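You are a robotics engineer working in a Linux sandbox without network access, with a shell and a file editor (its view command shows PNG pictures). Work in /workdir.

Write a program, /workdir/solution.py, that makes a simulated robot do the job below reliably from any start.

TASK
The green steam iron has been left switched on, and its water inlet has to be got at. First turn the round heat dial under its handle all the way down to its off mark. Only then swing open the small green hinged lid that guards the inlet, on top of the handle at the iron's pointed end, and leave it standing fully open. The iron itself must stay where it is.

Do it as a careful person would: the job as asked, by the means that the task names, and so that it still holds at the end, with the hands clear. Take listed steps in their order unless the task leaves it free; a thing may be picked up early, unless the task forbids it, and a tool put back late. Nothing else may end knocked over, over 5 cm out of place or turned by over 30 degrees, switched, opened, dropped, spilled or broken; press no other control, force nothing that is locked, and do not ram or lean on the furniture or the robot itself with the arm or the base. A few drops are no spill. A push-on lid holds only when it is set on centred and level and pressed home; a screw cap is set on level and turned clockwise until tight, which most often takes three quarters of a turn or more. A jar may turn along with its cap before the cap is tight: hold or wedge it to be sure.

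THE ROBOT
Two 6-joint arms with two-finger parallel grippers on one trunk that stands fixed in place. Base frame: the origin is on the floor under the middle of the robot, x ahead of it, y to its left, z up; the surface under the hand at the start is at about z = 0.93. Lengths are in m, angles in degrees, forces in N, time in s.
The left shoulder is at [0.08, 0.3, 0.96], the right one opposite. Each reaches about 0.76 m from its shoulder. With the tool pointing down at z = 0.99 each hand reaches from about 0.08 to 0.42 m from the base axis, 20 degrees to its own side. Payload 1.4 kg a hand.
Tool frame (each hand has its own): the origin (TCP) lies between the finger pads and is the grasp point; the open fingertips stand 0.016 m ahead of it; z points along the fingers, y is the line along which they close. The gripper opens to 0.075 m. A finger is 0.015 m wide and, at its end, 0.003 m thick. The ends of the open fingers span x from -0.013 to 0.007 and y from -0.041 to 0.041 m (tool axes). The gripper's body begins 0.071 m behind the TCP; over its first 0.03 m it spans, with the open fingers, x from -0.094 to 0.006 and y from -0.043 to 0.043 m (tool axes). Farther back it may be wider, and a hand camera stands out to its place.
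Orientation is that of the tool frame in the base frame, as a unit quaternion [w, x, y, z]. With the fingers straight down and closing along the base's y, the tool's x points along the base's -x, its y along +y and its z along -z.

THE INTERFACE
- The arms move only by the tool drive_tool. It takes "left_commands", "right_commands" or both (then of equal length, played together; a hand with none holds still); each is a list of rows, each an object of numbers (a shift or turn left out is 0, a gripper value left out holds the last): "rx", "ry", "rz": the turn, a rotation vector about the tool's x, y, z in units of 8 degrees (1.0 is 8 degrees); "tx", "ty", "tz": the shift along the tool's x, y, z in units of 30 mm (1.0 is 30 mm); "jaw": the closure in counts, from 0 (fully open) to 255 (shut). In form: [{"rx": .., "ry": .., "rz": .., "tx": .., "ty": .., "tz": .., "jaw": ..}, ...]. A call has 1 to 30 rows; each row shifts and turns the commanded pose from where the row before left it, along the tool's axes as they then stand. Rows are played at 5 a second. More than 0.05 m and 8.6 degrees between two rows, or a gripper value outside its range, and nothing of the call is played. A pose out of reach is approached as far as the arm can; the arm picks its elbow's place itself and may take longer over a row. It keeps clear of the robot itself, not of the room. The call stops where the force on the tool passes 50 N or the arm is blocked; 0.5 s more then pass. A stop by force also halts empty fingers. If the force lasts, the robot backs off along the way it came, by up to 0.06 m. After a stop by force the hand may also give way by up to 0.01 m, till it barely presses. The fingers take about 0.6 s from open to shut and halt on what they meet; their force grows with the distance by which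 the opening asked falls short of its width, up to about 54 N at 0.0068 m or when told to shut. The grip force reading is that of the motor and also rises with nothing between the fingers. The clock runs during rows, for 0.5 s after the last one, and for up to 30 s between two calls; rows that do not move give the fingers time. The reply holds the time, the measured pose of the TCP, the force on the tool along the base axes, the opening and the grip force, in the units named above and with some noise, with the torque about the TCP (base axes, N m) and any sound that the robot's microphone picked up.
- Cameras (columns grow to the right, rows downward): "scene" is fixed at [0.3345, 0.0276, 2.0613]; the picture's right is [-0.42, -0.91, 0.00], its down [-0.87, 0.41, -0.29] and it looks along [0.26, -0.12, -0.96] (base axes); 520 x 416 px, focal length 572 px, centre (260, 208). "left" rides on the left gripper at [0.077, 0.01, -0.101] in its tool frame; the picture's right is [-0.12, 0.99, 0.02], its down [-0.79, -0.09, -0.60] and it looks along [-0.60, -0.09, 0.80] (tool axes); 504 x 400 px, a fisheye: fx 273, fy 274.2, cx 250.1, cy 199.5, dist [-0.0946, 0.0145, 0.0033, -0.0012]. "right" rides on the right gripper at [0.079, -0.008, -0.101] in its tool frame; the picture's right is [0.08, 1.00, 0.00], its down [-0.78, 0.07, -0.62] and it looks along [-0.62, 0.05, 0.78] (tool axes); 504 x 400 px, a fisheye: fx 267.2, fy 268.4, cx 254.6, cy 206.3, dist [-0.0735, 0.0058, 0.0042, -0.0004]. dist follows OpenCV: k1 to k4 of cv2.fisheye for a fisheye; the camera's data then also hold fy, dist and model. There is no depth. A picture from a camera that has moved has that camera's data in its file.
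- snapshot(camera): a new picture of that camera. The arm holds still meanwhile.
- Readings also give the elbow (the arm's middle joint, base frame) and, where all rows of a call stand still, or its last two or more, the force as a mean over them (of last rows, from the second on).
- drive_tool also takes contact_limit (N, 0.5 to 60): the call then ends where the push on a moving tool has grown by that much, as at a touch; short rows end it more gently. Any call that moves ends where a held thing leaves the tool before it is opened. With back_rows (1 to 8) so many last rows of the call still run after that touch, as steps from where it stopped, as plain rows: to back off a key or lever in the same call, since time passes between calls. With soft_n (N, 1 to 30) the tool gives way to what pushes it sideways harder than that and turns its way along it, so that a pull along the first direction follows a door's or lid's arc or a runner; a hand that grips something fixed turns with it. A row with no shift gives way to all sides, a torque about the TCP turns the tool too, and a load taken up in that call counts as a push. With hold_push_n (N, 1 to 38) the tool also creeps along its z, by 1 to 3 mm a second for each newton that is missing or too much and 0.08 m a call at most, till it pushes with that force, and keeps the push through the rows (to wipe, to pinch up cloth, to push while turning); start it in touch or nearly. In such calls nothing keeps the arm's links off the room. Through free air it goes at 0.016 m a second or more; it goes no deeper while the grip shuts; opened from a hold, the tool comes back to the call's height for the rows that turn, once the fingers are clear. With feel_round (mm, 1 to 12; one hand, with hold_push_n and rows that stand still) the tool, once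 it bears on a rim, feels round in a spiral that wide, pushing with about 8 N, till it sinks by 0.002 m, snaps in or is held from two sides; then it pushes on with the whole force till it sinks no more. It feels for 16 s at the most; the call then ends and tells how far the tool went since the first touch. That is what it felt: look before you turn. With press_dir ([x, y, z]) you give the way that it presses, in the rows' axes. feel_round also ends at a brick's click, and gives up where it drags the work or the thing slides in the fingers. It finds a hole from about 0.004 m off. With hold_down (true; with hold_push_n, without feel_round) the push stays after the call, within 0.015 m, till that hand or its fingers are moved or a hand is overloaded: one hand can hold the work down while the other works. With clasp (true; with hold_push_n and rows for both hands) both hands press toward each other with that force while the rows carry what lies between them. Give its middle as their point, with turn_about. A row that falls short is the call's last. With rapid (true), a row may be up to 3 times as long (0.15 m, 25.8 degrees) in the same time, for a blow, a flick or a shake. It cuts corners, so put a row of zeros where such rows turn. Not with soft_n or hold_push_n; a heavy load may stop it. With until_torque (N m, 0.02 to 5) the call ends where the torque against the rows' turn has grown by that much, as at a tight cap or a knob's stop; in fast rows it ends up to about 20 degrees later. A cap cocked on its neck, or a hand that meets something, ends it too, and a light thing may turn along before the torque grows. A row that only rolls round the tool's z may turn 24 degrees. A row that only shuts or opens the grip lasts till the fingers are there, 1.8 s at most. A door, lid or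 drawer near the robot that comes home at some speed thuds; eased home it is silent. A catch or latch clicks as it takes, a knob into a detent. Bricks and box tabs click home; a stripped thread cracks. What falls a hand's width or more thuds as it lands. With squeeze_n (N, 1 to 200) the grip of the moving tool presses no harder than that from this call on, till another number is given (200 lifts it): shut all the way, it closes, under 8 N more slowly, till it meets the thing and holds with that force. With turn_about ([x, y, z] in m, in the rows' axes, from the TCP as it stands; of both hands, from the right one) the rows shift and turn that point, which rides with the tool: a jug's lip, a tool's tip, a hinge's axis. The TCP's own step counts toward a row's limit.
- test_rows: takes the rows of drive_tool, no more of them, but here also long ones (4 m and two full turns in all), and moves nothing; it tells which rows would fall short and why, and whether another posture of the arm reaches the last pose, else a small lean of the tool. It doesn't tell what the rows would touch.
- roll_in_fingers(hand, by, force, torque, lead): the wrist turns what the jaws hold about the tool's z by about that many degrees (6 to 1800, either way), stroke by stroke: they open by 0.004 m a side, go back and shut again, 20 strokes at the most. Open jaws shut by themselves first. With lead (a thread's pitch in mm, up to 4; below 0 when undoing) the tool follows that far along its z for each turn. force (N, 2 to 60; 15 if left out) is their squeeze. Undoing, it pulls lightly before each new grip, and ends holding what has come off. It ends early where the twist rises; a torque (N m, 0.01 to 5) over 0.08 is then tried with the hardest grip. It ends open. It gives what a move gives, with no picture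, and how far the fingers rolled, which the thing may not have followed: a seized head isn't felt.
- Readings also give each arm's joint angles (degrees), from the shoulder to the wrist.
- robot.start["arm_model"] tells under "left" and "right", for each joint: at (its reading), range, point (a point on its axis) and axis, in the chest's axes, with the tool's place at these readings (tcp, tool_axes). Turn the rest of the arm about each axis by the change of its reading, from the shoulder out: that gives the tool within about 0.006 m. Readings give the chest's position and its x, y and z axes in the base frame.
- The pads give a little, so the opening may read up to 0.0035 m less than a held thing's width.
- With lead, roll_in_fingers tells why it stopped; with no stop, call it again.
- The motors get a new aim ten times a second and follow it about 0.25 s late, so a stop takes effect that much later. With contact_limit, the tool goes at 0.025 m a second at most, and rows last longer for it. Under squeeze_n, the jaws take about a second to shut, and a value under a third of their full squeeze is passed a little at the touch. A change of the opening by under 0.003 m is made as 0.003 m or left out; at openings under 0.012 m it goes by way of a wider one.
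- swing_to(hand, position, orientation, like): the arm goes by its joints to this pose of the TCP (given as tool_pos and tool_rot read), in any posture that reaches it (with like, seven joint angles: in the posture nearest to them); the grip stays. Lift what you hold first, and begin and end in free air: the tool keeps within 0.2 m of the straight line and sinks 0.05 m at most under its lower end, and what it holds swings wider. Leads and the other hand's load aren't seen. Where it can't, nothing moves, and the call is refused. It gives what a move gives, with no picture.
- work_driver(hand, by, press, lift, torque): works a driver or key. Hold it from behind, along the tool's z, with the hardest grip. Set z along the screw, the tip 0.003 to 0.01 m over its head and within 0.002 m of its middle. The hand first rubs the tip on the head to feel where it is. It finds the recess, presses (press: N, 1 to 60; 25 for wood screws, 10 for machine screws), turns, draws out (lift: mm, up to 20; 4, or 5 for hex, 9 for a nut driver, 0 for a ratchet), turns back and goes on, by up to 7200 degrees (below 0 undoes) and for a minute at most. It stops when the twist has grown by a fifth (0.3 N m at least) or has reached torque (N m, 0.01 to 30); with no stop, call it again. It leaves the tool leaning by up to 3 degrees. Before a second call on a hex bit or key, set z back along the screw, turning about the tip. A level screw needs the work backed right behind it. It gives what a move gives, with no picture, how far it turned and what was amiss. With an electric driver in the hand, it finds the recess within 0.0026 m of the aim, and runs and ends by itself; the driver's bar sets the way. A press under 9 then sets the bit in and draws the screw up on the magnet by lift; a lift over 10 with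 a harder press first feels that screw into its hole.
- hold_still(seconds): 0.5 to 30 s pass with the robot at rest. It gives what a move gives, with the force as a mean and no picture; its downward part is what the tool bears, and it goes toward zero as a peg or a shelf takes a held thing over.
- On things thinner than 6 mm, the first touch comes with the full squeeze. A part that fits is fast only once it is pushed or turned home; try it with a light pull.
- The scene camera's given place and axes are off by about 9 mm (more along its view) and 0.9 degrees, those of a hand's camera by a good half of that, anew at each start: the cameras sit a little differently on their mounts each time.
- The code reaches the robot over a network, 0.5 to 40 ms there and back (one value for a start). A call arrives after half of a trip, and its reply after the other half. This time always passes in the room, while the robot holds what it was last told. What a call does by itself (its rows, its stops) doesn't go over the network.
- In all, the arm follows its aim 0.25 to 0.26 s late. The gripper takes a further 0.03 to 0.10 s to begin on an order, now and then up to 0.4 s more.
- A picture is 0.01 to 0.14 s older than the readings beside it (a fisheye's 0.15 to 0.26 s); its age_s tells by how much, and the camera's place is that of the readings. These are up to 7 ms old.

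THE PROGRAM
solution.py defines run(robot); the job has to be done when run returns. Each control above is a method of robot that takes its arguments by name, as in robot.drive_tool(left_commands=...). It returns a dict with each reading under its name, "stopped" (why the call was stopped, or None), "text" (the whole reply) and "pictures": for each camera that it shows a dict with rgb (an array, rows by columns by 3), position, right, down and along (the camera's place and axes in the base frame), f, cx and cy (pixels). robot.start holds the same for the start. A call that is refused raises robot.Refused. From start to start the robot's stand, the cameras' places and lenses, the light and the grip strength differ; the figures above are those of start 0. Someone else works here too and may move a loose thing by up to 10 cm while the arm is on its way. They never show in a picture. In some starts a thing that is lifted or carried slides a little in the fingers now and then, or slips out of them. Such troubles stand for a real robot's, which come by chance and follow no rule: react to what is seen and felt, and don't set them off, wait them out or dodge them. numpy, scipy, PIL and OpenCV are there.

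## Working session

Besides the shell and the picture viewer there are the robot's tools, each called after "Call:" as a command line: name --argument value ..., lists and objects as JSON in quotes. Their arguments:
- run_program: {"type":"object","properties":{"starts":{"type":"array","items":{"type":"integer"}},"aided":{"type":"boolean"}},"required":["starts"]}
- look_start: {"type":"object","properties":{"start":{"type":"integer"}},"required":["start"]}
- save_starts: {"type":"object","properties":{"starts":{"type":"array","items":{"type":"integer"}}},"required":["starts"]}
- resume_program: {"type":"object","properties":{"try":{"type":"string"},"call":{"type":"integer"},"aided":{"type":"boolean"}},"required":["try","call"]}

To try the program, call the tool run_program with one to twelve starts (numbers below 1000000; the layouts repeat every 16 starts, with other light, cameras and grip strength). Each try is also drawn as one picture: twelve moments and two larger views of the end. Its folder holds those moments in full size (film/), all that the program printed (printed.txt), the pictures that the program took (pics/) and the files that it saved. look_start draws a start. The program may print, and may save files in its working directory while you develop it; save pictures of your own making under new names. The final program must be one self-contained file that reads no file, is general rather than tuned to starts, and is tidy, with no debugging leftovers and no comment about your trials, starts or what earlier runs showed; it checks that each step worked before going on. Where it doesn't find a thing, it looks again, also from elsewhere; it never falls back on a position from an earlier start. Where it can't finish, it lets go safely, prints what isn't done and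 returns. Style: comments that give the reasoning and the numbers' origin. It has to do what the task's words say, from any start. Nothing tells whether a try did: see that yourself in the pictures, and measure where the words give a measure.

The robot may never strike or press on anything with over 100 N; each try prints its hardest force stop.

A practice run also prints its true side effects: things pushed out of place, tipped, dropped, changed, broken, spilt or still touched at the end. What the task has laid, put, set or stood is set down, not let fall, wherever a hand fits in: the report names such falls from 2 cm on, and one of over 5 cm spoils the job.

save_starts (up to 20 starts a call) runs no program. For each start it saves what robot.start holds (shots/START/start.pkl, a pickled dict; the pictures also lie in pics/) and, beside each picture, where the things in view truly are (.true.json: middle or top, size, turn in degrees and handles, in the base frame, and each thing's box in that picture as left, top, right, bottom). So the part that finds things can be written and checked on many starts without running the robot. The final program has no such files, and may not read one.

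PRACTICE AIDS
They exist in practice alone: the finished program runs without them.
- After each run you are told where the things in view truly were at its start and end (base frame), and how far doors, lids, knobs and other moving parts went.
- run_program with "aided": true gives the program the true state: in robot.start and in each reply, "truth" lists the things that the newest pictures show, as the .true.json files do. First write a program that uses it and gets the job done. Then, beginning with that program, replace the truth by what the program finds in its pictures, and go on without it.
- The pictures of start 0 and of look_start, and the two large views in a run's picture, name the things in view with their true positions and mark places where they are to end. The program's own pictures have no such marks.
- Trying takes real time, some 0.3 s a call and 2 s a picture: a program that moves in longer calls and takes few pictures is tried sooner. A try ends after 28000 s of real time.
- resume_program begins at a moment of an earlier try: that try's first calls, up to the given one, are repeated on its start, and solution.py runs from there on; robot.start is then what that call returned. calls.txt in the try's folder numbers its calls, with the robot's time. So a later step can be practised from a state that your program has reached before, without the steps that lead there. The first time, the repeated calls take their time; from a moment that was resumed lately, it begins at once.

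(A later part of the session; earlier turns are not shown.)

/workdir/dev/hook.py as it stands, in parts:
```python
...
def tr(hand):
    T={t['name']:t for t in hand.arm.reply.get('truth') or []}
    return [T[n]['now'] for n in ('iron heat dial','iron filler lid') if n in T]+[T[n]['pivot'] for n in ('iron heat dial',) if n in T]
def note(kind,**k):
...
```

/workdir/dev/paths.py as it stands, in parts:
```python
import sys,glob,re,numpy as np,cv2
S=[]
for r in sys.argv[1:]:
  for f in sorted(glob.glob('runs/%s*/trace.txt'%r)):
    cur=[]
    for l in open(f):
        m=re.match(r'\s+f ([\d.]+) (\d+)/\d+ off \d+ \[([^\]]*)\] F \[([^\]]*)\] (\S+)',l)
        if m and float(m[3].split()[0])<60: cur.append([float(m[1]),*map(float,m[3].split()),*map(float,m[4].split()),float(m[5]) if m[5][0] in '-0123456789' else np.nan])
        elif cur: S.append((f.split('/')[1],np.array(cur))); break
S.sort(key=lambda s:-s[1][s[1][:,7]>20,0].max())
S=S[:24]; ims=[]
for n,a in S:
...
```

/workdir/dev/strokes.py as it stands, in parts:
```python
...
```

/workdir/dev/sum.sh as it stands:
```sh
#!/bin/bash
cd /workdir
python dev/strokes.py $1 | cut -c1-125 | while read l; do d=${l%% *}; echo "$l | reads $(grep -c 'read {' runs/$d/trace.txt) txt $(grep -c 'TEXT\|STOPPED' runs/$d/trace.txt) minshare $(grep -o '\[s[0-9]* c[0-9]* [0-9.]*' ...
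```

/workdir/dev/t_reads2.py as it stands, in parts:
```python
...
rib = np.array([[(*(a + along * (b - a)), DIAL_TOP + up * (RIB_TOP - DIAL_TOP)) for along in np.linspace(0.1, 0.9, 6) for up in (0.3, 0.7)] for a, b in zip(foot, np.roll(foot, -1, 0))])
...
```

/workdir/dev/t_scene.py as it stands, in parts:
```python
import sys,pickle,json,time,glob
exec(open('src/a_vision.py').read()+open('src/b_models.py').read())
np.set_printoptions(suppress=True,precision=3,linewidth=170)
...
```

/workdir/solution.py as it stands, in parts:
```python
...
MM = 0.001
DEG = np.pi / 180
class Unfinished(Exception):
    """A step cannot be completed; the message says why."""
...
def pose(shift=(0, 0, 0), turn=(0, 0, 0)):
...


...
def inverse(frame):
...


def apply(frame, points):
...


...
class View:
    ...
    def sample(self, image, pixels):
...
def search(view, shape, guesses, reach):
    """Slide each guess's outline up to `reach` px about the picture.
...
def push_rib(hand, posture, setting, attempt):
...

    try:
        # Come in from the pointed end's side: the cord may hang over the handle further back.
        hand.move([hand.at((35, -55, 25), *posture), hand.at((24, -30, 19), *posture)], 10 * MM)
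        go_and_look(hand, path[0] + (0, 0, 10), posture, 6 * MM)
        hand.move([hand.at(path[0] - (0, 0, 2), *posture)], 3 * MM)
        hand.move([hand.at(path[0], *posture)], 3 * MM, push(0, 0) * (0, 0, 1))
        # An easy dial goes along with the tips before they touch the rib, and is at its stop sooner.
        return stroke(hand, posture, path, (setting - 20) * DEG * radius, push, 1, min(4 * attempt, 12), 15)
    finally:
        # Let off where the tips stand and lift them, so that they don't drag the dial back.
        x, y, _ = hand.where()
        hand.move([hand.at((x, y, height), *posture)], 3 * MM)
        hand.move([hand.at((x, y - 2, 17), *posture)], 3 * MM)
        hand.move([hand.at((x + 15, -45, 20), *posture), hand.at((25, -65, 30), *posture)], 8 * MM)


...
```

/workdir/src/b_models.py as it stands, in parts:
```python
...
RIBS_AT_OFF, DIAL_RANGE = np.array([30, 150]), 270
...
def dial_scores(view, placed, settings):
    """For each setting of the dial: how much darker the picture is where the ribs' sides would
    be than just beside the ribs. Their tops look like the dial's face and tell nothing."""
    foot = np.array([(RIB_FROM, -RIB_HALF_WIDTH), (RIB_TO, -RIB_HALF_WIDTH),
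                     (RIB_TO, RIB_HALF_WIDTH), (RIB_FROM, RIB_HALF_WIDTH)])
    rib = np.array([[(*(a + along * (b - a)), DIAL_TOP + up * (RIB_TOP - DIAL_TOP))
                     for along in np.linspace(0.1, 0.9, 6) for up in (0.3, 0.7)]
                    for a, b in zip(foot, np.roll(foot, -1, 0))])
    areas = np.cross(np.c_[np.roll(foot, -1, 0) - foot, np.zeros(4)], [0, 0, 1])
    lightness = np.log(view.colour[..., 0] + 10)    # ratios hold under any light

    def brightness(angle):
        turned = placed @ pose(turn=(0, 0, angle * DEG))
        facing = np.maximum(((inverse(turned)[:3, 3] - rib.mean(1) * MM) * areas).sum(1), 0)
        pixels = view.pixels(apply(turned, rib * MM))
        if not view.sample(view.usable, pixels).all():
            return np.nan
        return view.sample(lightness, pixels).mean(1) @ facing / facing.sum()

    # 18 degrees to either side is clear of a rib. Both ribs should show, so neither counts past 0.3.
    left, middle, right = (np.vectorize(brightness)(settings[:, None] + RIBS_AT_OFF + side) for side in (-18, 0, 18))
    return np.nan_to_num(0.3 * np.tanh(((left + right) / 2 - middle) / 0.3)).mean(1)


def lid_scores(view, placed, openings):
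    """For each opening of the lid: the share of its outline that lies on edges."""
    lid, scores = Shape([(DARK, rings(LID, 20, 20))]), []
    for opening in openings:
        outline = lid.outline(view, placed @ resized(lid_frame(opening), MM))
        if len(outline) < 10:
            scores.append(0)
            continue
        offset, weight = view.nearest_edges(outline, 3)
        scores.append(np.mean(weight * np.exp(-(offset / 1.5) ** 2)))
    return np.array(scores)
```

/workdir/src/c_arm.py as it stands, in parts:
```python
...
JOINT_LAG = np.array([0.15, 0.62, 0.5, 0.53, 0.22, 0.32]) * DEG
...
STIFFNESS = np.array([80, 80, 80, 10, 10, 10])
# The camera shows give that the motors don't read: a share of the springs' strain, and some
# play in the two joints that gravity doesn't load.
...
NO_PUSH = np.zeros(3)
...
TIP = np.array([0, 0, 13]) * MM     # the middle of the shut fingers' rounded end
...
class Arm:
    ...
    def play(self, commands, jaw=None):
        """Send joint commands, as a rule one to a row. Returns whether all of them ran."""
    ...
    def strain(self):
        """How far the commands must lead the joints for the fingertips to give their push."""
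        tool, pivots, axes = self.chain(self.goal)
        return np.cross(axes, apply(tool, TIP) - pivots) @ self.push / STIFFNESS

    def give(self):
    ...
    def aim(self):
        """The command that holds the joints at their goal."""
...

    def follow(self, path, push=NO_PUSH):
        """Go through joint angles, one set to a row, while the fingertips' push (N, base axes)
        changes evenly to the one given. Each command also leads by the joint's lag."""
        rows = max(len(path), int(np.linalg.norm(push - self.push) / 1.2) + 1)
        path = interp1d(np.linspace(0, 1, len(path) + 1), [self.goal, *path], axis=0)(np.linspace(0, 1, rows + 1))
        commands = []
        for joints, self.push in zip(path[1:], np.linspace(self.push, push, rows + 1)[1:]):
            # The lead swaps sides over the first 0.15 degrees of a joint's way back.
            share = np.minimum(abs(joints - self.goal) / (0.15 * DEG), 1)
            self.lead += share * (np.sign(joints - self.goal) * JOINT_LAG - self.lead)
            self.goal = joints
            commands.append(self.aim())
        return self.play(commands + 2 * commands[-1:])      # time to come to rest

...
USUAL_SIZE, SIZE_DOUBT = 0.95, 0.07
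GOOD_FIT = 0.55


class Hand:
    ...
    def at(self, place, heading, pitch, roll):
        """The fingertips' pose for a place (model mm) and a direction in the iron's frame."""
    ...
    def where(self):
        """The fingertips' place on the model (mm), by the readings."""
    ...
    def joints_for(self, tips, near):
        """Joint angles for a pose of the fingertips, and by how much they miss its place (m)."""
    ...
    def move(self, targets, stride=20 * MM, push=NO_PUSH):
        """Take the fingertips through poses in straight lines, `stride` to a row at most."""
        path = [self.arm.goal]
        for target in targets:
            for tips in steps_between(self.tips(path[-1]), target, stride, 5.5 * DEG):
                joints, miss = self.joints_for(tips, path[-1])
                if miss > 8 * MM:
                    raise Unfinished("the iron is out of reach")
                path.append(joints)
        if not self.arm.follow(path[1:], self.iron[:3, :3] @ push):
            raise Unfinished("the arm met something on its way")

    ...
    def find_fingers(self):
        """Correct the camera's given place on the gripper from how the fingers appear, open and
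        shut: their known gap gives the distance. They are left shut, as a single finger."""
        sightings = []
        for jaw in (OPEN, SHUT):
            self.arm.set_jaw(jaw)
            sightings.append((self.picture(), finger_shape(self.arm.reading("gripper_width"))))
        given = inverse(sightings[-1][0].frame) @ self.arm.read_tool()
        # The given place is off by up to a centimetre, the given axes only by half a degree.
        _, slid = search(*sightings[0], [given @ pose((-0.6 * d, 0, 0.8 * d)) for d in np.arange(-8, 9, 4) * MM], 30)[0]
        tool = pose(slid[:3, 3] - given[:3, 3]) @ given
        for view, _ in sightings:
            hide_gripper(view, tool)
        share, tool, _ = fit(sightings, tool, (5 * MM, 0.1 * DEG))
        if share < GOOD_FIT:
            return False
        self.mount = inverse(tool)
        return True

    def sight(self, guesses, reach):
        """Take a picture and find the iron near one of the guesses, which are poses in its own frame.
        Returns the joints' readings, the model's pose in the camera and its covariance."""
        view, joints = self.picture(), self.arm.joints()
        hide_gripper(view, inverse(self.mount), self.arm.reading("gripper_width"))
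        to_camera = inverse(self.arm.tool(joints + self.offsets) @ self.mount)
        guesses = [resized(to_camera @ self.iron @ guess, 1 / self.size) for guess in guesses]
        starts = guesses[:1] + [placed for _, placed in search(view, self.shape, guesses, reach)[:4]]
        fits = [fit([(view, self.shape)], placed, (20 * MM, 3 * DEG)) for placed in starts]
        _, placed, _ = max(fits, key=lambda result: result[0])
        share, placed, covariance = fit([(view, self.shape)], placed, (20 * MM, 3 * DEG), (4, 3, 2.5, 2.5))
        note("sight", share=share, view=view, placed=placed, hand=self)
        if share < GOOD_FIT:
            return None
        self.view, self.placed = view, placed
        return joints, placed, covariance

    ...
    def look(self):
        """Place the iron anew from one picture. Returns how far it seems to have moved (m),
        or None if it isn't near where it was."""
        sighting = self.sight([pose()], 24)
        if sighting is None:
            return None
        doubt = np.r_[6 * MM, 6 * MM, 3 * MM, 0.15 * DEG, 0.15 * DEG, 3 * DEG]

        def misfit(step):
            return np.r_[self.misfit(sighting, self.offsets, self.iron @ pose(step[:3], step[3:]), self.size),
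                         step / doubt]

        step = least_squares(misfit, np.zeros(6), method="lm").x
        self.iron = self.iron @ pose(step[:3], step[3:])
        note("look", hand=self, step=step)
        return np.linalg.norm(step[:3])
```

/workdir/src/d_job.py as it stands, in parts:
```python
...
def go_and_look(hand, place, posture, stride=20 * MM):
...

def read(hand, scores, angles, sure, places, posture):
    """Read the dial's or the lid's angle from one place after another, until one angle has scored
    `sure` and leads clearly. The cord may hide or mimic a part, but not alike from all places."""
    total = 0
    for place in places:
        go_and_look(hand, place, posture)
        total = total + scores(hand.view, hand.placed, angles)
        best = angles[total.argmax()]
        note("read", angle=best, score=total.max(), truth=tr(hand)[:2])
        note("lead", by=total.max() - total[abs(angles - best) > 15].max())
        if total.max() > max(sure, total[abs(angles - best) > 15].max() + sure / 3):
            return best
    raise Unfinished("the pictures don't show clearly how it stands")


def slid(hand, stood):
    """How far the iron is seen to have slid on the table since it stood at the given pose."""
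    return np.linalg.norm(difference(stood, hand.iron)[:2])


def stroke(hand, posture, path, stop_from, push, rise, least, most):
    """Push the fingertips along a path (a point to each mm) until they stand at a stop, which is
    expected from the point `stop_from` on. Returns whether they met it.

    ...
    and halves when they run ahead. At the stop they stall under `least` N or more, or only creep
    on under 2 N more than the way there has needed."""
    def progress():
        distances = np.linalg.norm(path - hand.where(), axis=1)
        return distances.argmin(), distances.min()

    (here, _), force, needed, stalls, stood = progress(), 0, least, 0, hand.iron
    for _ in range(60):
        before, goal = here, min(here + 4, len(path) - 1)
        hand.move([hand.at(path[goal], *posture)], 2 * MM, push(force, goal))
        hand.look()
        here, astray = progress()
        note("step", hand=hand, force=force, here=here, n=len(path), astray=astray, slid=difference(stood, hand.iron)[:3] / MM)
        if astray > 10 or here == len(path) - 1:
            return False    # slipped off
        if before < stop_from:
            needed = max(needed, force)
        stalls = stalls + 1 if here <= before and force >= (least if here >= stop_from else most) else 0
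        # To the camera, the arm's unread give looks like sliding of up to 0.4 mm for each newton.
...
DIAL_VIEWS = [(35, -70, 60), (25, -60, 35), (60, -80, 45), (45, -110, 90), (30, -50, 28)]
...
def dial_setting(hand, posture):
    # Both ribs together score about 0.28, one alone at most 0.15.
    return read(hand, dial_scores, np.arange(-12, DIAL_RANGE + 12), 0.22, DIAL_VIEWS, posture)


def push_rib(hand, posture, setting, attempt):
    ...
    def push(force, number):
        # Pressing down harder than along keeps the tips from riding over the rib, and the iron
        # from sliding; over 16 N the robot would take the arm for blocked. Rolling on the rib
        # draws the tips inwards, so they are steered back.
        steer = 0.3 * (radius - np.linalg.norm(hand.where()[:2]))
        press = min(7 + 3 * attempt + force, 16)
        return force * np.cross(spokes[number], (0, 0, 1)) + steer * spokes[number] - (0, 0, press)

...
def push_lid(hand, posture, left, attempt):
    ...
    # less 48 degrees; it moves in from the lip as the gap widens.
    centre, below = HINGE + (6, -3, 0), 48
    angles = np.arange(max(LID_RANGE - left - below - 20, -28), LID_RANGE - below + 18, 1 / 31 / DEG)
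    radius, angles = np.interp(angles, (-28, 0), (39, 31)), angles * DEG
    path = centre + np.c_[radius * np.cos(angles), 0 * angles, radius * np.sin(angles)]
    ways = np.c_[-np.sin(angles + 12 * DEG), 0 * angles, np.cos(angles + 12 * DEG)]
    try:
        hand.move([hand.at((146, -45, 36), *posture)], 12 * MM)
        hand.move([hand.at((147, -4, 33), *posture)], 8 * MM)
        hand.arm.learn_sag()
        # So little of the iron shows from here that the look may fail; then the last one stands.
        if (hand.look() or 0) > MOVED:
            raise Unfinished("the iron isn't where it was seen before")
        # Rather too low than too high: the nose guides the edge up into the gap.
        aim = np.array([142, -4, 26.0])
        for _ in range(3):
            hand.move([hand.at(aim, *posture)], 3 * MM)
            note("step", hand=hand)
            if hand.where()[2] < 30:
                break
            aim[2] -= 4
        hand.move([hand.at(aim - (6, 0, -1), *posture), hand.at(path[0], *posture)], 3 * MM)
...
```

```bash
cd /workdir && mkdir -p dev/src_v1 && cp src/*.py dev/src_v1/ && python3 - <<'E'
def sub(p,*pairs):
    s=open(p).read()
    for a,b in pairs:
        assert s.count(a)==1,(p,a,s.count(a))
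        s=s.replace(a,b)
    open(p,'w').write(s)
def between(p,a,b):
    s=open(p).read(); i=s.index(a); return s[i:s.index(b,i)]
p='src/b_models.py'
sub(p,(between(p,'    lightness = np.log(view.colour','def lid_scores'),'''    lightness = np.log(view.colour[..., 0] + 10)    # ratios hold under any light
    samples, weights, visible = [], [], []
    for angle in range(360):
        turned = placed @ pose(turn=(0, 0, angle * DEG))
        facing = np.maximum(((inverse(turned)[:3, 3] - rib.mean(1) * MM) * areas).sum(1), 0)
        pixels = view.pixels(apply(turned, rib * MM))
        samples.append(view.sample(lightness, pixels))
        weights.append(facing / facing.sum())
        visible.append(view.sample(view.usable, pixels).all())

    def brightness(limit):
        return (np.minimum(samples, limit).mean(2) * weights).sum(1)

    # What is brighter than the face (lettering, the cord) must not make its neighbours seem dark.
    ring = np.where(visible, brightness(np.median(brightness(np.inf))), np.nan)
    # 18 degrees to either side is clear of a rib. Both ribs should show, so neither counts past 0.3.
    darker = (np.roll(ring, 18) + np.roll(ring, -18)) / 2 - ring
    return np.nan_to_num(0.3 * np.tanh(darker / 0.3))[(settings[:, None] + RIBS_AT_OFF) % 360].mean(1)


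'''))
p='src/c_arm.py'
sub(p,("GOOD_FIT = 0.55\n",'''# The share of the outline that must lie on edges. A right fit gives about 0.7, or from 0.45 on when
# the camera is close; a wrong one about 0.25, or more when it is the best of a wide search.
GOOD_FIT, NEAR_FIT = 0.55, 0.42
'''),
("def sight(self, guesses, reach):","def sight(self, guesses, reach, needed=GOOD_FIT):"),
("""        if share < GOOD_FIT:
            return None""","""        if share < needed:
            return None"""),
("self.sight([pose()], 24)","self.sight([pose()], 24, NEAR_FIT)"),
(between(p,'    def follow(','        return self.play(commands + 2'),'''    def follow(self, path, push=NO_PUSH, onward=None):
        """Go through joint angles, one set to a row, while the fingertips' push (N, base axes)
        changes evenly to the one given. Each command also leads by the joint's lag, the way that
        the joint moves or else the way given as `onward`."""
        rows = max(len(path), int(np.linalg.norm(push - self.push) / 1.2) + 1)
        path = interp1d(np.linspace(0, 1, len(path) + 1), [self.goal, *path], axis=0)(np.linspace(0, 1, rows + 1))
        commands = []
        for joints, self.push in zip(path[1:], np.linspace(self.push, push, rows + 1)[1:]):
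            # The lead swaps sides over the first 0.15 degrees of a joint's way back.
            way = joints - self.goal if onward is None else onward
            self.lead += np.minimum(abs(way) / (0.15 * DEG), 1) * (np.sign(way) * JOINT_LAG - self.lead)
            self.goal = joints
            commands.append(self.aim())
'''),
('''push=NO_PUSH):
        """Take the fingertips through poses in straight lines, `stride` to a row at most."""''',
'''push=NO_PUSH, onward=None):
        """Take the fingertips through poses in straight lines, `stride` to a row at most.
        With `onward`, the joints are kept ready to go on towards that pose."""'''),
("""        if not self.arm.follow(path[1:], self.iron[:3, :3] @ push):""",
"""        if onward is not None:
            onward = self.joints_for(onward, path[-1])[0] - path[-1]
        if not self.arm.follow(path[1:], self.iron[:3, :3] @ push, onward):"""))
p='src/d_job.py'
sub(p,(between(p,'def read(','def slid('),'''def read(hand, scores, angles, sure, places, posture):
    """Read the dial's or the lid's angle from one place after another, until one angle scores
    `sure` and leads clearly. The cord may hide or mimic a part, but not alike from all places,
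    so in the end the pictures are taken together."""
    def each_then_all():
        total = 0
        for place in places:
            go_and_look(hand, place, posture)
            score = scores(hand.view, hand.placed, angles)
            total = total + score
            yield score
        yield total

    for score in each_then_all():
        best = angles[score.argmax()]
        note("read", angle=best, score=score.max(), truth=tr(hand)[:2])
        note("lead", by=score.max() - score[abs(angles - best) > 15].max())
        if score.max() > max(sure, score[abs(angles - best) > 15].max() + 0.4 * sure):
            return best
    raise Unfinished("the pictures don't show clearly how it stands")


'''),
(between(p,"        hand.move([hand.at((147, -4, 33)","        # Rather too low"),"        go_and_look(hand, (147, -4, 33), posture, 8 * MM)\n"),
("""        before, goal = here, min(here + 4, len(path) - 1)
        hand.move([hand.at(path[goal], *posture)], 2 * MM, push(force, goal))
""","""        # The joints must lead along the path, not with each look's small correction: a lead that
        # swaps sides changes the push by up to 5 N at once.
        before, goal = here, min(here + 4, len(path) - 1)
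        hand.move([hand.at(path[goal], *posture)], 2 * MM, push(force, goal),
                  hand.at(2 * path[goal] - path[here], *posture))
"""),
("0.22, DIAL_VIEWS","0.24, DIAL_VIEWS"),
("""        steer = 0.3 * (radius - np.linalg.norm(hand.where()[:2]))
""","""        steer = 0.3 * (radius - np.linalg.norm(hand.where()[:2])) - (1 + 0.3 * force) * spokes[number, 1] ** 2
"""))
E
cat src/*.py dev/hook.py > solution.py; python3 -m py_compile solution.py
cat > dev/rd.sh <<'E'
#!/bin/bash
cd /workdir
for d in runs/$1*; do echo -n "${d#runs/$1_start} "; grep -h 'read {\|lead {' $d/trace.txt | sed "s/.*int64(\(.*\)), 'score': \([0-9.]*\).*/\1(\2/; s/.*'by': \(.*\)}/+\1)/" | tr '\n' ' '; echo; done
E
chmod +x dev/rd.sh
```

```text
(no output)
```

Call:
run_program --starts '[1044,1049,107,1013,115,1028]' --aided true

```text
start 1044: the program ran to its end; ended at 143 s after 131 calls; force stops 0; side effects: none; picture: runs/033_start1044/film.png
truly, at the start (base frame, m): iron heat dial middle [0.652, 0.044, 0.879], turned to 90.0 degrees (shut 0.0, open 270.0); iron filler lid middle [0.656, -0.053, 0.92], turned to 15.0 degrees (shut 0.0, open 85.0); measuring jug middle [0.497, -0.381, 0.89], turned 75.0 degrees; mobile phone middle [0.418, 0.604, 0.825], turned -59.0 degrees; steam iron middle [0.653, 0.028, 0.88], turned -88.0 degrees; iron cord middle [0.778, 0.29, 0.856]; iron steam button middle [0.653, 0.009, 0.936], slid to -0.0 (shut 0.0, open 0.004); iron spray button middle [0.654, -0.017, 0.931], slid to -0.0 (shut 0.0, open 0.004); lining piece middle [0.797, 0.43, 0.822], its own corners [[0.645, 0.53, 0.822], [0.672, 0.308, 0.822], [0.94, 0.339, 0.824], [0.915, 0.555, 0.822]], 96% lying open
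truly, at the end (base frame, m): iron heat dial middle [0.653, 0.044, 0.879], turned to 0.0 degrees (shut 0.0, open 270.0); iron filler lid middle [0.656, -0.046, 0.94], turned to 85.0 degrees (shut 0.0, open 85.0); measuring jug middle [0.497, -0.381, 0.89], turned 75.0 degrees; mobile phone middle [0.418, 0.604, 0.825], turned -59.0 degrees; steam iron middle [0.653, 0.028, 0.88], turned -88.0 degrees; iron cord middle [0.78, 0.292, 0.856]; iron steam button middle [0.654, 0.009, 0.936], slid to -0.0 (shut 0.0, open 0.004); iron spray button middle [0.655, -0.017, 0.931], slid to -0.0 (shut 0.0, open 0.004); lining piece middle [0.797, 0.43, 0.822], its own corners [[0.645, 0.529, 0.822], [0.672, 0.309, 0.822], [0.939, 0.339, 0.824], [0.914, 0.555, 0.822]], 96% lying open
truly, parts that move: iron heat dial turns from 0 (shut) to 270 (open) degrees: 90 at the start, -0 to 90 on the way, 0 at the end; iron filler lid turns from 0 (shut) to 85 (open) degrees: 15 at the start, 14.7 to 85 on the way, 85 at the end; iron steam button slides from 0 (shut) to 4 (open) mm: -0 at the start, -0 to -0 on the way, -0 at the end; iron spray button slides from 0 (shut) to 4 (open) mm: -0 at the start, -0 to -0 on the way, -0 at the end
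The dial is off and the lid stands fully open.

start 1049: the program ran to its end; ended at 147 s after 113 calls; force stops 0; side effects: none; picture: runs/033_start1049/film.png
truly, at the start (base frame, m): iron heat dial middle [0.722, 0.036, 0.886], turned to 90.0 degrees (shut 0.0, open 270.0); iron filler lid middle [0.719, -0.062, 0.926], turned to 15.0 degrees (shut 0.0, open 85.0); measuring jug middle [0.548, -0.244, 0.896], turned 61.0 degrees; mobile phone middle [0.548, 0.602, 0.832], turned -125.0 degrees; steam iron middle [0.722, 0.02, 0.886], turned -92.0 degrees; iron cord middle [0.838, 0.286, 0.865]; iron steam button middle [0.721, 0.001, 0.943], slid to -0.0 (shut 0.0, open 0.004)
truly, at the end (base frame, m): iron heat dial middle [0.723, 0.035, 0.886], turned to 0.2 degrees (shut 0.0, open 270.0); iron filler lid middle [0.719, -0.055, 0.946], turned to 85.0 degrees (shut 0.0, open 85.0); measuring jug middle [0.548, -0.244, 0.896], turned 61.0 degrees; mobile phone middle [0.548, 0.602, 0.832], turned -125.0 degrees
truly, parts that move: iron heat dial turns from 0 (shut) to 270 (open) degrees: 90 at the start, -0 to 90.8 on the way, 0.2 at the end; iron filler lid turns from 0 (shut) to 85 (open) degrees: 15 at the start, 14.8 to 85 on the way, 85 at the end; iron steam button slides from 0 (shut) to 4 (open) mm: -0 at the start, -0 to -0 on the way, -0 at the end; iron spray button slides from 0 (shut) to 4 (open) mm: -0 at the start, -0 to -0 on the way, -0 at the end
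The dial is off and the lid stands fully open.

start 107: the program ran to its end; ended at 141 s after 118 calls; force stops 0; side effects: none; picture: runs/033_start107/film.png
truly, at the start (base frame, m): iron heat dial middle [0.7, 0.047, 0.996], turned to 90.0 degrees (shut 0.0, open 270.0); iron filler lid middle [0.703, -0.062, 1.041], turned to 15.0 degrees (shut 0.0, open 85.0); measuring jug middle [0.521, -0.344, 1.008], turned 60.0 degrees
truly, at the end (base frame, m): iron heat dial middle [0.701, 0.047, 0.996], turned to 0.0 degrees (shut 0.0, open 270.0); iron filler lid middle [0.703, -0.054, 1.064], turned to 85.0 degrees (shut 0.0, open 85.0); measuring jug middle [0.521, -0.344, 1.008], turned 60.0 degrees
truly, parts that move: iron heat dial turns from 0 (shut) to 270 (open) degrees: 90 at the start, -0 to 90 on the way, 0 at the end; iron filler lid turns from 0 (shut) to 85 (open) degrees: 15 at the start, 14.7 to 85 on the way, 85 at the end; iron steam button slides from 0 (shut) to 5 (open) mm: -0 at the start, -0 to -0 on the way, -0 at the end; iron spray button slides from 0 (shut) to 5 (open) mm: -0 at the start, -0 to -0 on the way, -0 at the end
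The dial is off and the lid stands fully open.

start 1013: the program ran to its end; ended at 135 s after 119 calls; force stops 0; side effects: none; picture: runs/033_start1013/film.png
truly, at the start (base frame, m): iron heat dial middle [0.7, 0.062, 0.893], turned to 90.0 degrees (shut 0.0, open 270.0); iron filler lid middle [0.707, -0.036, 0.934], turned to 15.0 degrees (shut 0.0, open 85.0); measuring jug middle [0.53, -0.356, 0.903], turned 21.0 degrees; steam iron middle [0.701, 0.046, 0.893], turned -86.0 degrees; mobile phone middle [0.46, 0.695, 0.838], turned -82.0 degrees; iron steam button middle [0.703, 0.027, 0.95], slid to -0.0 (shut 0.0, open 0.004); iron cord middle [0.821, 0.306, 0.868]; iron spray button middle [0.705, 0.0, 0.945], slid to -0.0 (shut 0.0, open 0.004)
truly, at the end (base frame, m): iron heat dial middle [0.701, 0.062, 0.893], turned to 0.0 degrees (shut 0.0, open 270.0); iron filler lid middle [0.707, -0.029, 0.954], turned to 85.0 degrees (shut 0.0, open 85.0); measuring jug middle [0.53, -0.356, 0.903], turned 21.0 degrees; steam iron middle [0.701, 0.046, 0.893], turned -86.0 degrees; mobile phone middle [0.46, 0.695, 0.838], turned -82.0 degrees; iron steam button middle [0.703, 0.027, 0.95], slid to -0.0 (shut 0.0, open 0.004); iron cord middle [0.819, 0.307, 0.87]; iron spray button middle [0.705, 0.0, 0.945], slid to -0.0 (shut 0.0, open 0.004)
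truly, parts that move: iron heat dial turns from 0 (shut) to 270 (open) degrees: 90 at the start, -0 to 90 on the way, 0 at the end; iron filler lid turns from 0 (shut) to 85 (open) degrees: 15 at the start, 14.8 to 85 on the way, 85 at the end; iron steam button slides from 0 (shut) to 4 (open) mm: -0 at the start, -0 to -0 on the way, -0 at the end; iron spray button slides from 0 (shut) to 4 (open) mm: -0 at the start, -0 to -0 on the way, -0 at the end
The dial is off and the lid stands fully open.

start 115: the program ran to its end; ended at 140 s after 115 calls; force stops 0; side effects: none; picture: runs/033_start115/film.png
truly, at the start (base frame, m): iron heat dial middle [0.682, -0.014, 0.965], turned to 90.0 degrees (shut 0.0, open 270.0); iron filler lid middle [0.679, -0.12, 1.009], turned to 15.0 degrees (shut 0.0, open 85.0); measuring jug middle [0.468, -0.415, 0.976], turned 32.0 degrees
truly, at the end (base frame, m): iron heat dial middle [0.683, -0.014, 0.965], turned to 0.0 degrees (shut 0.0, open 270.0); iron filler lid middle [0.679, -0.112, 1.031], turned to 85.0 degrees (shut 0.0, open 85.0); measuring jug middle [0.468, -0.415, 0.976], turned 32.0 degrees
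truly, parts that move: iron heat dial turns from 0 (shut) to 270 (open) degrees: 90 at the start, -0 to 90 on the way, 0 at the end; iron filler lid turns from 0 (shut) to 85 (open) degrees: 15 at the start, 14.7 to 85 on the way, 85 at the end; iron steam button slides from 0 (shut) to 5 (open) mm: -0 at the start, -0 to -0 on the way, -0 at the end; iron spray button slides from 0 (shut) to 5 (open) mm: -0 at the start, -0 to -0 on the way, -0 at the end
The dial is off and the lid stands fully open.

start 1028: the program ran to its end; ended at 132 s after 116 calls; force stops 0; side effects: none; picture: runs/033_start1028/film.png
truly, at the start (base frame, m): iron heat dial middle [0.652, 0.044, 0.879], turned to 90.0 degrees (shut 0.0, open 270.0); iron filler lid middle [0.656, -0.053, 0.92], turned to 15.0 degrees (shut 0.0, open 85.0); measuring jug middle [0.497, -0.381, 0.89], turned 75.0 degrees; mobile phone middle [0.418, 0.604, 0.825], turned -59.0 degrees; steam iron middle [0.653, 0.028, 0.88], turned -88.0 degrees; iron cord middle [0.778, 0.29, 0.856]; iron steam button middle [0.653, 0.009, 0.936], slid to -0.0 (shut 0.0, open 0.004); iron spray button middle [0.654, -0.017, 0.931], slid to -0.0 (shut 0.0, open 0.004); lining piece middle [0.797, 0.43, 0.822], its own corners [[0.645, 0.53, 0.822], [0.672, 0.308, 0.822], [0.94, 0.339, 0.824], [0.915, 0.555, 0.822]], 96% lying open
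truly, at the end (base frame, m): iron heat dial middle [0.653, 0.044, 0.879], turned to 0.0 degrees (shut 0.0, open 270.0); iron filler lid middle [0.656, -0.046, 0.94], turned to 85.0 degrees (shut 0.0, open 85.0); measuring jug middle [0.497, -0.381, 0.89], turned 75.0 degrees; mobile phone middle [0.418, 0.604, 0.825], turned -59.0 degrees; steam iron middle [0.653, 0.028, 0.88], turned -88.0 degrees; iron cord middle [0.78, 0.291, 0.856]; iron steam button middle [0.654, 0.009, 0.936], slid to -0.0 (shut 0.0, open 0.004); iron spray button middle [0.655, -0.017, 0.931], slid to -0.0 (shut 0.0, open 0.004); lining piece middle [0.797, 0.43, 0.822], its own corners [[0.645, 0.53, 0.822], [0.672, 0.308, 0.822], [0.94, 0.339, 0.824], [0.915, 0.555, 0.822]], 96% lying open
truly, parts that move: iron heat dial turns from 0 (shut) to 270 (open) degrees: 90 at the start, -0 to 90 on the way, 0 at the end; iron filler lid turns from 0 (shut) to 85 (open) degrees: 15 at the start, 14.8 to 85 on the way, 85 at the end; iron steam button slides from 0 (shut) to 4 (open) mm: -0 at the start, -0 to -0 on the way, -0 at the end; iron spray button slides from 0 (shut) to 4 (open) mm: -0 at the start, -0 to -0 on the way, -0 at the end
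The dial is off and the lid stands fully open.
```

```bash
cd /workdir && dev/sum.sh 033; dev/rd.sh 033; python3 dev/paths.py 033
```

```text
033_start107   0.986 r(95, 23, 90) f 11.2 5.6 4.6 7.1 9.1 9.1 end f 10.1 [-27.0, 5.4, 7.6] -0.0 z0 7.8 astr | reads 4 txt 0 minshare 0.67
033_start115   0.945 r(95, 23, 90) f 12.2 13.0 12.2 11.5 11.2 10.8 end f 14.0 [-26.3, 5.2, 7.2] -0.0 z0 6.8 | reads 4 txt 0 minshare 0.65
033_start1013  0.888 r(95, 23, 90) f 3.8 6.0 3.0 3.2 3.5 3.8 end f 9.0 [-26.1, 3.3, 7.7] -0.0 z0 7.5 astray | reads 7 txt 0 minshare 0.64
033_start1028  0.873 r(95, 23, 90) f 9.2 9.2 9.0 8.8 4.4 4.4 end f 4.9 [-20.8, 6.4, 8.2] -0.0 z0 8.0 astray | reads 8 txt 0 minshare 0.54
033_start1044  0.870 r(95, 23, 90) f 14.5 7.2 6.2 9.2 11.5 11.5 end f 12.5 [-27.0, 5.3, 7.8] -0.0 z0 7.7 as | reads 7 txt 0 minshare 0.60
033_start1049  0.883 l(86, 23, 90) f 3.5 3.5 2.2 2.2 1.1 1.1 end f 6.4 [-26.6, -6.6, 8.2] -0.0 z0 8.6 astra | reads 5 txt 0 minshare 0.70
1013 90(0.265 +0.104) 117(0.283 +0.006) -3(0.24 +0.012) 0(0.291 +0.147) 15(0.553 +0.397) 86(0.516 +0.147) 85(0.641 +0.264) 
1028 90(0.165 +0.013) 91(0.17 +0.023) 90(0.29 +0.135) 240(0.165 +0.006) 240(0.169 +0.017) -1(0.295 +0.133) 15(0.688 +0.415) 85(0.667 +0.32) 
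1044 89(0.151 +0.003) 83(0.152 +0.019) 89(0.285 +0.141) -1(0.288 +0.133) 15(0.583 +0.412) 85(0.67 +0.199) 84(0.802 +0.387) 
1049 90(0.282 +0.147) 3(0.231 +0.082) 2(0.294 +0.149) 15(0.682 +0.492) 85(0.73 +0.303) 
107 89(0.29 +0.134) 0(0.297 +0.148) 15(0.662 +0.446) 85(0.813 +0.385) 
115 89(0.283 +0.135) 1(0.293 +0.145) 14(0.54 +0.219) 85(0.697 +0.232) 
```

View /workdir/m0.png

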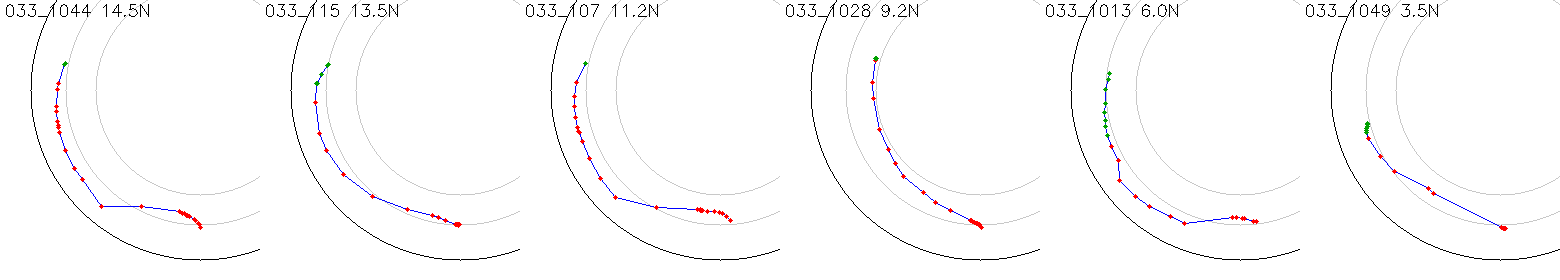

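```bash
cd /workdir && for s in 1044 107; do grep '^ *f ' runs/033_start$s/trace.txt | awk 'NR>=9 && NR<=32' | sed 's/ 14\.[0-9] \[0[^]]*\]//' | cut -c1-110 | grep -v '/4[0-9] '; echo; done
```

```text
    f 7.0 4/60 off 2 [ -2.7 -25.1   7.7] F [ 8.4 -8.9 15.9] 89.5 slid [-2.   0.4  0.4] 0.63
    f 8.0 4/60 off 2 [ -2.7 -25.    7.7] F [ 9.2 -9.1 16.8] 89.3 slid [-2.2  0.4  0.5] 0.62
    f 9.0 4/60 off 2 [ -2.8 -25.    7.6] F [10.  -7.5 18. ] 89.2 slid [-2.5  0.5  0.8] 0.64
    f 10.0 5/60 off 2 [ -3.  -24.8   7.6] F [10.  -8.3 17.2] 88.8 slid [-2.5  0.4  0.7] 0.64
    f 10.8 5/60 off 2 [ -3.1 -24.7   7.6] F [11.3 -9.1 18. ] 88.7 slid [-2.6  0.   0.5] 0.65
    f 11.8 5/60 off 2 [ -3.2 -24.7   7.7] F [ 13.3 -11.7  18.4] 88.2 slid [-2.9  0.1  0.3] 0.63
    f 12.8 5/60 off 2 [ -3.6 -24.6   7.7] F [ 11.8 -10.2  18.3] 87.4 slid [-2.6  0.2  0.4] 0.63
    f 13.8 6/60 off 2 [ -4.1 -24.3   7.7] F [11.8 -8.2 18. ] 86.2 slid [-2.6 -0.3  0. ] 0.60
    f 14.5 14/60 off 1 [-11.8 -23.3   7.6] F [ 8.3 -2.4 15.7] 70.8 slid [-3.7 -0.2  0.8] 0.68
    f 7.2 20/60 off 4 [-19.8 -23.2   7.7] F [ 6.  -6.9 15.5] 64.0 slid [-1.5  0.4  0.4] 0.71
    f 6.8 26/60 off 3 [-23.6 -17.9   7.9] F [ 4.  -7.8 14.1] 53.4 slid [-0.6  0.6  0.3] 0.69
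    f 6.2 29/60 off 3 [-25.2 -15.6   7.9] F [  3.6 -10.1  15.4] 48.9 slid [-0.2  1.2  0.3] 0.73
    f 6.5 32/60 off 3 [-26.9 -12.1   7.8] F [ 2.8 -9.4 15.3] 42.8 slid [-0.7  1.2  0.4] 0.70
    f 6.8 36/60 off 2 [-28.1  -8.5   7.9] F [ 3.2 -9.8 14.4] 36.4 slid [-0.1  1.5  0.6] 0.71
    f 6.8 37/60 off 2 [-28.4  -7.4   7.8] F [  3.2 -15.9  16.8] 34.0 slid [0.4 2.  0.3] 0.72
    f 7.5 37/60 off 2 [-28.4  -7.    7.8] F [  3.3 -15.1  17.1] 33.3 slid [0.5 1.9 0.5] 0.68
    f 8.5 38/60 off 2 [-28.5  -6.2   7.9] F [  2.1 -15.2  18.3] 31.0 slid [0.4 2.1 0.4] 0.70
    f 9.2 40/60 off 2 [-28.8  -4.3   7.8] F [  0.2 -14.7  18.9] 25.9 slid [0.6 2.5 0.7] 0.71
    f 9.8 41/60 off 2 [-28.8  -3.3   7.9] F [  1.2 -16.1  17.7] 23.4 slid [0.7 2.3 0.5] 0.73
    f 10.5 44/60 off 2 [-28.6   0.1   7.9] F [  1.1 -15.6  16.9] 14.2 slid [0.7 2.5 0.6] 0.73
    f 10.8 45/60 off 1 [-28.4   1.4   7.8] F [ -0.2 -15.6  17.9] 10.9 slid [1.2 2.6 0.8] 0.74
    f 11.5 49/60 off 1 [-27.1   5.1   7.8] F [ -3.4 -14.   16.3] -0.0 slid [1.  2.7 1. ] 0.78
    f 11.5 49/60 off 1 [-27.1   5.2   7.7] F [ -3.2 -14.6  18.8] -0.0 slid [1.4 3.2 1. ] 0.74
    f 12.5 49/60 off 1 [-27.    5.3   7.8] F [ -3.  -19.   18.6] -0.0 slid [1.9 3.5 0.6] 0.77

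    f 6.8 6/60 off 3 [ -3.8 -24.    7.8] F [ 5.8 -2.2 15.7] 89.5 slid [-5.8  0.   0. ] 0.72
    f 7.5 6/60 off 3 [ -3.9 -24.    7.8] F [ 8.7 -6.  16.2] 89.1 slid [-6.1 -0.1 -0.1] 0.75
    f 8.5 6/60 off 3 [ -4.  -23.9   7.7] F [ 8.7 -7.1 16. ] 88.8 slid [-6.6 -0.3 -0. ] 0.70
    f 9.5 6/60 off 3 [ -4.  -23.9   7.8] F [10.8 -5.7 16.9] 88.7 slid [-6.7 -0.4  0.3] 0.73
    f 10.5 7/60 off 3 [ -4.5 -23.8   7.8] F [ 8.1 -3.7 18. ] 87.5 slid [-6.6 -0.4  0.1] 0.72
    f 11.2 15/60 off 0 [-12.8 -23.4   7.7] F [ 7.  -3.3 15.9] 71.1 slid [-7.9 -0.5  0.6] 0.76
    f 5.6 22/60 off 3 [-21.  -21.4   7.8] F [ 3.6 -2.3 13.1] 61.3 slid [-4.1  0.4 -0.3] 0.80
    f 4.9 27/60 off 3 [-23.9 -17.7   7.8] F [ 2.9 -8.4 11.7] 53.4 slid [-2.4  1.1 -0.9] 0.83
    f 4.6 31/60 off 3 [-26.2 -13.6   7.8] F [ 2.3 -6.5 12.2] 45.6 slid [-1.8  1.1 -0.9] 0.78
    f 4.6 34/60 off 2 [-27.6 -10.3   7.7] F [ 3.1 -8.8 11.4] 39.9 slid [-1.4  1.3 -0.7] 0.79
    f 4.9 36/60 off 2 [-28.1  -8.4   7.7] F [ 3.4 -9.7 12.2] 36.6 slid [-1.5  1.6 -0.9] 0.81
    f 5.4 36/60 off 2 [-28.3  -8.2   7.6] F [ 2.3 -9.9 13. ] 36.0 slid [-1.9  1.9 -0.9] 0.80
    f 6.4 37/60 off 2 [-28.5  -7.4   7.6] F [ 0.5 -7.8 15.3] 33.7 slid [-1.9  2.2 -0.9] 0.78
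    f 7.1 39/60 off 3 [-29.   -5.5   7.5] F [  0.7 -10.2  14.7] 28.7 slid [-2.1  2.4 -0.8] 0.79
    f 7.6 41/60 off 2 [-29.2  -3.2   7.6] F [-0.1 -9.4 15. ] 22.6 slid [-1.6  3.3 -0.4] 0.82
    f 8.1 43/60 off 2 [-29.2  -1.3   7.6] F [-0.5 -9.3 15.8] 17.7 slid [-1.1  3.8 -0.3] 0.81
    f 8.6 45/60 off 2 [-28.7   1.6   7.5] F [-3.4 -7.  16.9] 10.4 slid [-0.2  4.7 -2.4] 0.80
    f 9.1 49/60 off 1 [-27.    5.4   7.6] F [-5.1 -6.  17.3] -0.0 slid [-0.1  5.4 -2.4] 0.81
    f 9.1 49/60 off 1 [-26.9   5.4   7.6] F [ -3.4 -10.5  18.1] -0.0 slid [ 1.5  7.5 -1.9] 0.80
    f 10.1 49/60 off 1 [-27.    5.4   7.6] F [ -3.1 -12.2  16.8] -0.0 slid [ 2.6  8.7 -1.4] 0.80
```

```bash
cd /workdir && python3 dev/t_block.py | sed -n '4,8p'; cat dev/mkresume.py; grep -n '\[s[0-9]* c' runs/033_start107/trace.txt | sed -n '5,7p' | cut -c1-80
```

```text
False 242.8 37.5 [-5.11  8.56  6.63 19.35  6.71 -2.84] 029_start107 4 4  1.6
False 240.5 37.8 [-4.62  8.83  5.57 20.74  6.06 -2.9 ] 029_start107 5 5  1.9
False 240.4 36.2 [-4.59  9.94  5.07 18.64  5.98 -3.27] 015_start26 4 4  1.3
False 238.0 37.8 [-4.18  8.55  5.59 21.28  5.34 -2.83] 029_start107 4 4  1.6
False 236.8 35.7 [-4.52  9.31  5.75 18.3   4.43 -3.02] 033_start107 4 4  1.6
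# mkresume.py RUN SIGHT -> prints code that rebuilds the Hand as it was at that sighting
import sys,pickle,numpy as np
L=pickle.load(open(sys.argv[1]+'/log.pkl','rb')); n=0; last=None
for name,k,out in L['log']:
    if name=='sight':
        if k==int(sys.argv[2]): S=out; break
    else:
        n+=1
        if name!='snapshot': last=out
st={k:v for k,v in L['start'].items() if k not in('pictures','truth','text')}
rp={k:v for k,v in last.items() if k not in('pictures','text')}
sys.stderr.write('resume at call %d\n'%n)
print('''
def restore(robot):
    robot.start=%r
    hand=Hand(Arm(robot,%r)); arm=hand.arm
    arm.reply=%r'''%(st,S['side'],rp))
for k in ('size','mount','iron','offsets'): print('    hand.%s=np.array(%r)'%(k,np.array(S[k]).tolist()))
for k in ('goal','lead','command'): print('    arm.%s=np.array(%r)'%(k,np.array(S[k]).tolist()))
print('''    sh=apply(inverse(hand.iron),arm.pivots[0]); robot.n=%d
    return hand,np.degrees(np.arctan2(-sh[1],-sh[0]))
'''%n)
7:  [s5 c17 0.82] [ 34.2 -70.7  60.2] step [ 0.1 -0.7 -0.9] 0.0
10:  [s6 c20 0.78] [  3.1 -26.8  19.2] step [-0.5  0.1  0.1] -0.2
39:  [s35 c83 0.81] [ 34.3 -61.6  52. ] step [-1.3 -7.9  2.2] 0.3
```

```bash
cd /workdir && cat > dev/sub.py <<'E'
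def sub(p,*pairs):
    s=open(p).read()
    for a,b in pairs:
        assert s.count(a)==1,(p,a,s.count(a))
        s=s.replace(a,b)
    open(p,'w').write(s)
def between(p,a,b):
    s=open(p).read(); i=s.index(a); return s[i:s.index(b,i)]
E
python3 - <<'E'
exec(open('dev/sub.py').read())
sub('src/c_arm.py',("""        return np.cross(axes, apply(tool, TIP) - pivots) @ self.push / STIFFNESS
""","""        levers = np.cross(axes, apply(tool, TIP) - pivots)
        strain = levers @ self.push / STIFFNESS
        return strain / max(1, np.linalg.norm(strain @ levers) / MOST_STRAIN)
"""),("# The camera shows give","""# The robot takes the arm for blocked when it is 0.25 m behind its command, lags and all.
MOST_STRAIN = 0.215
# The camera shows give"""))
E
cat src/*.py dev/hook.py | sed 's/push, 1, min(4 \* attempt, 12), 15)/push, 1, 19, 20)/' > solution.py; grep -c 'push, 1, 19, 20' solution.py
```

```text
1
```

Call:
run_program --starts '[107,26]' --aided true

```text
start 107: the program ran to its end; ended at 143 s after 120 calls; force stops 0; side effects: none; picture: runs/034_start107/film.png
truly, at the start (base frame, m): iron heat dial middle [0.7, 0.047, 0.996], turned to 90.0 degrees (shut 0.0, open 270.0); iron filler lid middle [0.703, -0.062, 1.041], turned to 15.0 degrees (shut 0.0, open 85.0); measuring jug middle [0.521, -0.344, 1.008], turned 60.0 degrees
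truly, at the end (base frame, m): iron heat dial middle [0.701, 0.047, 0.996], turned to 0.0 degrees (shut 0.0, open 270.0); iron filler lid middle [0.703, -0.054, 1.064], turned to 85.0 degrees (shut 0.0, open 85.0); measuring jug middle [0.521, -0.344, 1.008], turned 60.0 degrees
truly, parts that move: iron heat dial turns from 0 (shut) to 270 (open) degrees: 90 at the start, -0 to 90 on the way, 0 at the end; iron filler lid turns from 0 (shut) to 85 (open) degrees: 15 at the start, 14.7 to 85 on the way, 85 at the end; iron steam button slides from 0 (shut) to 5 (open) mm: -0 at the start, -0 to -0 on the way, -0 at the end; iron spray button slides from 0 (shut) to 5 (open) mm: -0 at the start, -0 to -0 on the way, -0 at the end
The dial is off and the lid stands fully open.

start 26: the program ran to its end; ended at 179 s after 149 calls; force stops 0; side effects: iron was pushed out of place; picture: runs/034_start26/film.png
truly, at the start (base frame, m): iron heat dial middle [0.718, -0.054, 0.912], turned to 90.0 degrees (shut 0.0, open 270.0); iron filler lid middle [0.708, -0.153, 0.953], turned to 15.0 degrees (shut 0.0, open 85.0); measuring jug middle [0.521, -0.308, 0.922], turned 132.0 degrees; mobile phone middle [0.61, 0.605, 0.856], turned -104.0 degrees
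truly, at the end (base frame, m): iron heat dial middle [0.76, -0.169, 0.912], turned to 0.0 degrees (shut 0.0, open 270.0); iron filler lid middle [0.735, -0.257, 0.973], turned to 85.0 degrees (shut 0.0, open 85.0); measuring jug middle [0.506, -0.333, 0.922], turned 124.0 degrees; mobile phone middle [0.61, 0.605, 0.856], turned -104.0 degrees
truly, parts that move: iron heat dial turns from 0 (shut) to 270 (open) degrees: 90 at the start, -0 to 90 on the way, 0 at the end; iron filler lid turns from 0 (shut) to 85 (open) degrees: 15 at the start, 14.7 to 85 on the way, 85 at the end; iron steam button slides from 0 (shut) to 4 (open) mm: -0 at the start, -0 to -0 on the way, -0 at the end; iron spray button slides from 0 (shut) to 4 (open) mm: -0 at the start, -0 to -0 on the way, -0 at the end
TROUBLE {'why': "the iron isn't where it was seen before"}
The dial is off and the lid stands fully open.
```

```bash
cd /workdir && python3 dev/t_block.py | sed -n '1,9p'; for s in 107 26; do grep '^ *f 1[0-9]\.\|^ *f 20\|STOPPED' runs/034_start$s/trace.txt | sed 's/ 14\.[0-9] \[/ [/' | cut -c1-130 | tail -12; echo; done
```

```text
True 252.3 38.2 [-5.12 10.49  5.05 19.76  6.8  -3.43] 015_start26 3 3  the arm was blocked (hand on  1.7
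True 193.9 32.6 [  5.29   7.33   2.95  14.79 -14.39  -3.46] 032_start1044 3 3  the arm was blocked; the comm 1.9

False 242.8 37.5 [-5.11  8.56  6.63 19.35  6.71 -2.84] 029_start107 4 4  1.6
False 240.5 37.8 [-4.62  8.83  5.57 20.74  6.06 -2.9 ] 029_start107 5 5  1.9
False 240.4 36.2 [-4.59  9.94  5.07 18.64  5.98 -3.27] 015_start26 4 4  1.3
False 238.0 37.8 [-4.18  8.55  5.59 21.28  5.34 -2.83] 029_start107 4 4  1.6
False 236.8 35.7 [-4.52  9.31  5.75 18.3   4.43 -3.02] 033_start107 4 4  1.6

    f 10.8 6/60 off 3 [ -4.3 -23.7   7.7] F [10.4 -6.5 16.8] 88.0 [0.7, 0.047, 0.994] slid [-6.4 -0.6  0. ] 0.72
    f 11.8 8/60 off 3 [ -5.9 -23.4   7.7] F [ 9.4 -4.6 16.7] 84.6 [0.7, 0.047, 0.994] slid [-6.6 -0.6 -0. ] 0.75
    f 12.2 19/60 off 2 [-17.7 -23.5   7.7] F [ 7.3 -2.9 14.7] 67.6 [0.7, 0.047, 0.994] slid [-5.8 -0.7  0.3] 0.80
    f 10.6 50/60 off 3 [-29.7   6.4   7.7] F [ -4.6 -10.7  12.8] -0.0 [0.701, 0.047, 0.994] slid [ 4.5 10.8  2.1] 0.80

    f 11.8 48/60 off 1 [-27.8   4.2   7.8] F [ -2.5 -15.2  16.5] -0.0 [0.718, -0.054, 0.91] slid [1.6 2.3 1. ] 0.73
    f 12.5 48/60 off 1 [-27.8   4.2   7.8] F [ -3.2 -15.8  17.7] -0.0 [0.718, -0.054, 0.91] slid [1.9 2.7 0.7] 0.73
    f 13.5 48/60 off 1 [-27.8   4.2   7.7] F [ -4.3 -14.7  17.7] -0.0 [0.718, -0.054, 0.91] slid [2.2 2.9 0.5] 0.73
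    f 14.5 48/60 off 1 [-27.8   4.2   7.7] F [ -4.8 -17.9  16.7] -0.0 [0.718, -0.054, 0.91] slid [2.3 2.9 0.5] 0.73
    f 15.5 48/60 off 1 [-27.7   4.2   7.8] F [ -1.8 -19.3  18.1] -0.0 [0.718, -0.054, 0.91] slid [2.3 3.  0.4] 0.72
    f 16.5 48/60 off 1 [-27.8   4.3   7.8] F [ -1.5 -22.8  17.6] -0.0 [0.718, -0.054, 0.91] slid [2.5 3.  0.2] 0.72
    f 17.5 48/60 off 1 [-27.7   4.3   7.8] F [ -5.1 -19.7  17.7] -0.0 [0.718, -0.054, 0.91] slid [2.6 3.3 0.1] 0.73
    f 18.5 48/60 off 1 [-27.8   4.3   7.8] F [ -5.9 -19.1  17.2] -0.0 [0.718, -0.054, 0.91] slid [2.9 3.2 0. ] 0.73
    f 19.5 49/60 off 1 [-27.1   4.4   7.9] F [ -5.1 -19.4  16.2] -0.0 [0.719, -0.054, 0.91] slid [3.1 3.7 0.1] 0.74
    f 20.0 50/60 off 4 [-22.6   5.    8. ] F [ -5.5 -21.7  17.1] -0.0 [0.719, -0.054, 0.91] slid [ 2.3  4.6 -0. ] 0.77
    f 20.0 50/60 off 4 [-22.3   5.    7.9] F [ -3.8 -24.   17. ] -0.0 [0.721, -0.054, 0.91] slid [ 2.2  6.2 -0.1] 0.77
    f 20.0 59/60 off 123 [91.2 59.5  9. ] F [-0. -3. 12.] 0.1 [0.759, -0.169, 0.91] slid [ 2.2  6.2 -0.1] 0.08
```

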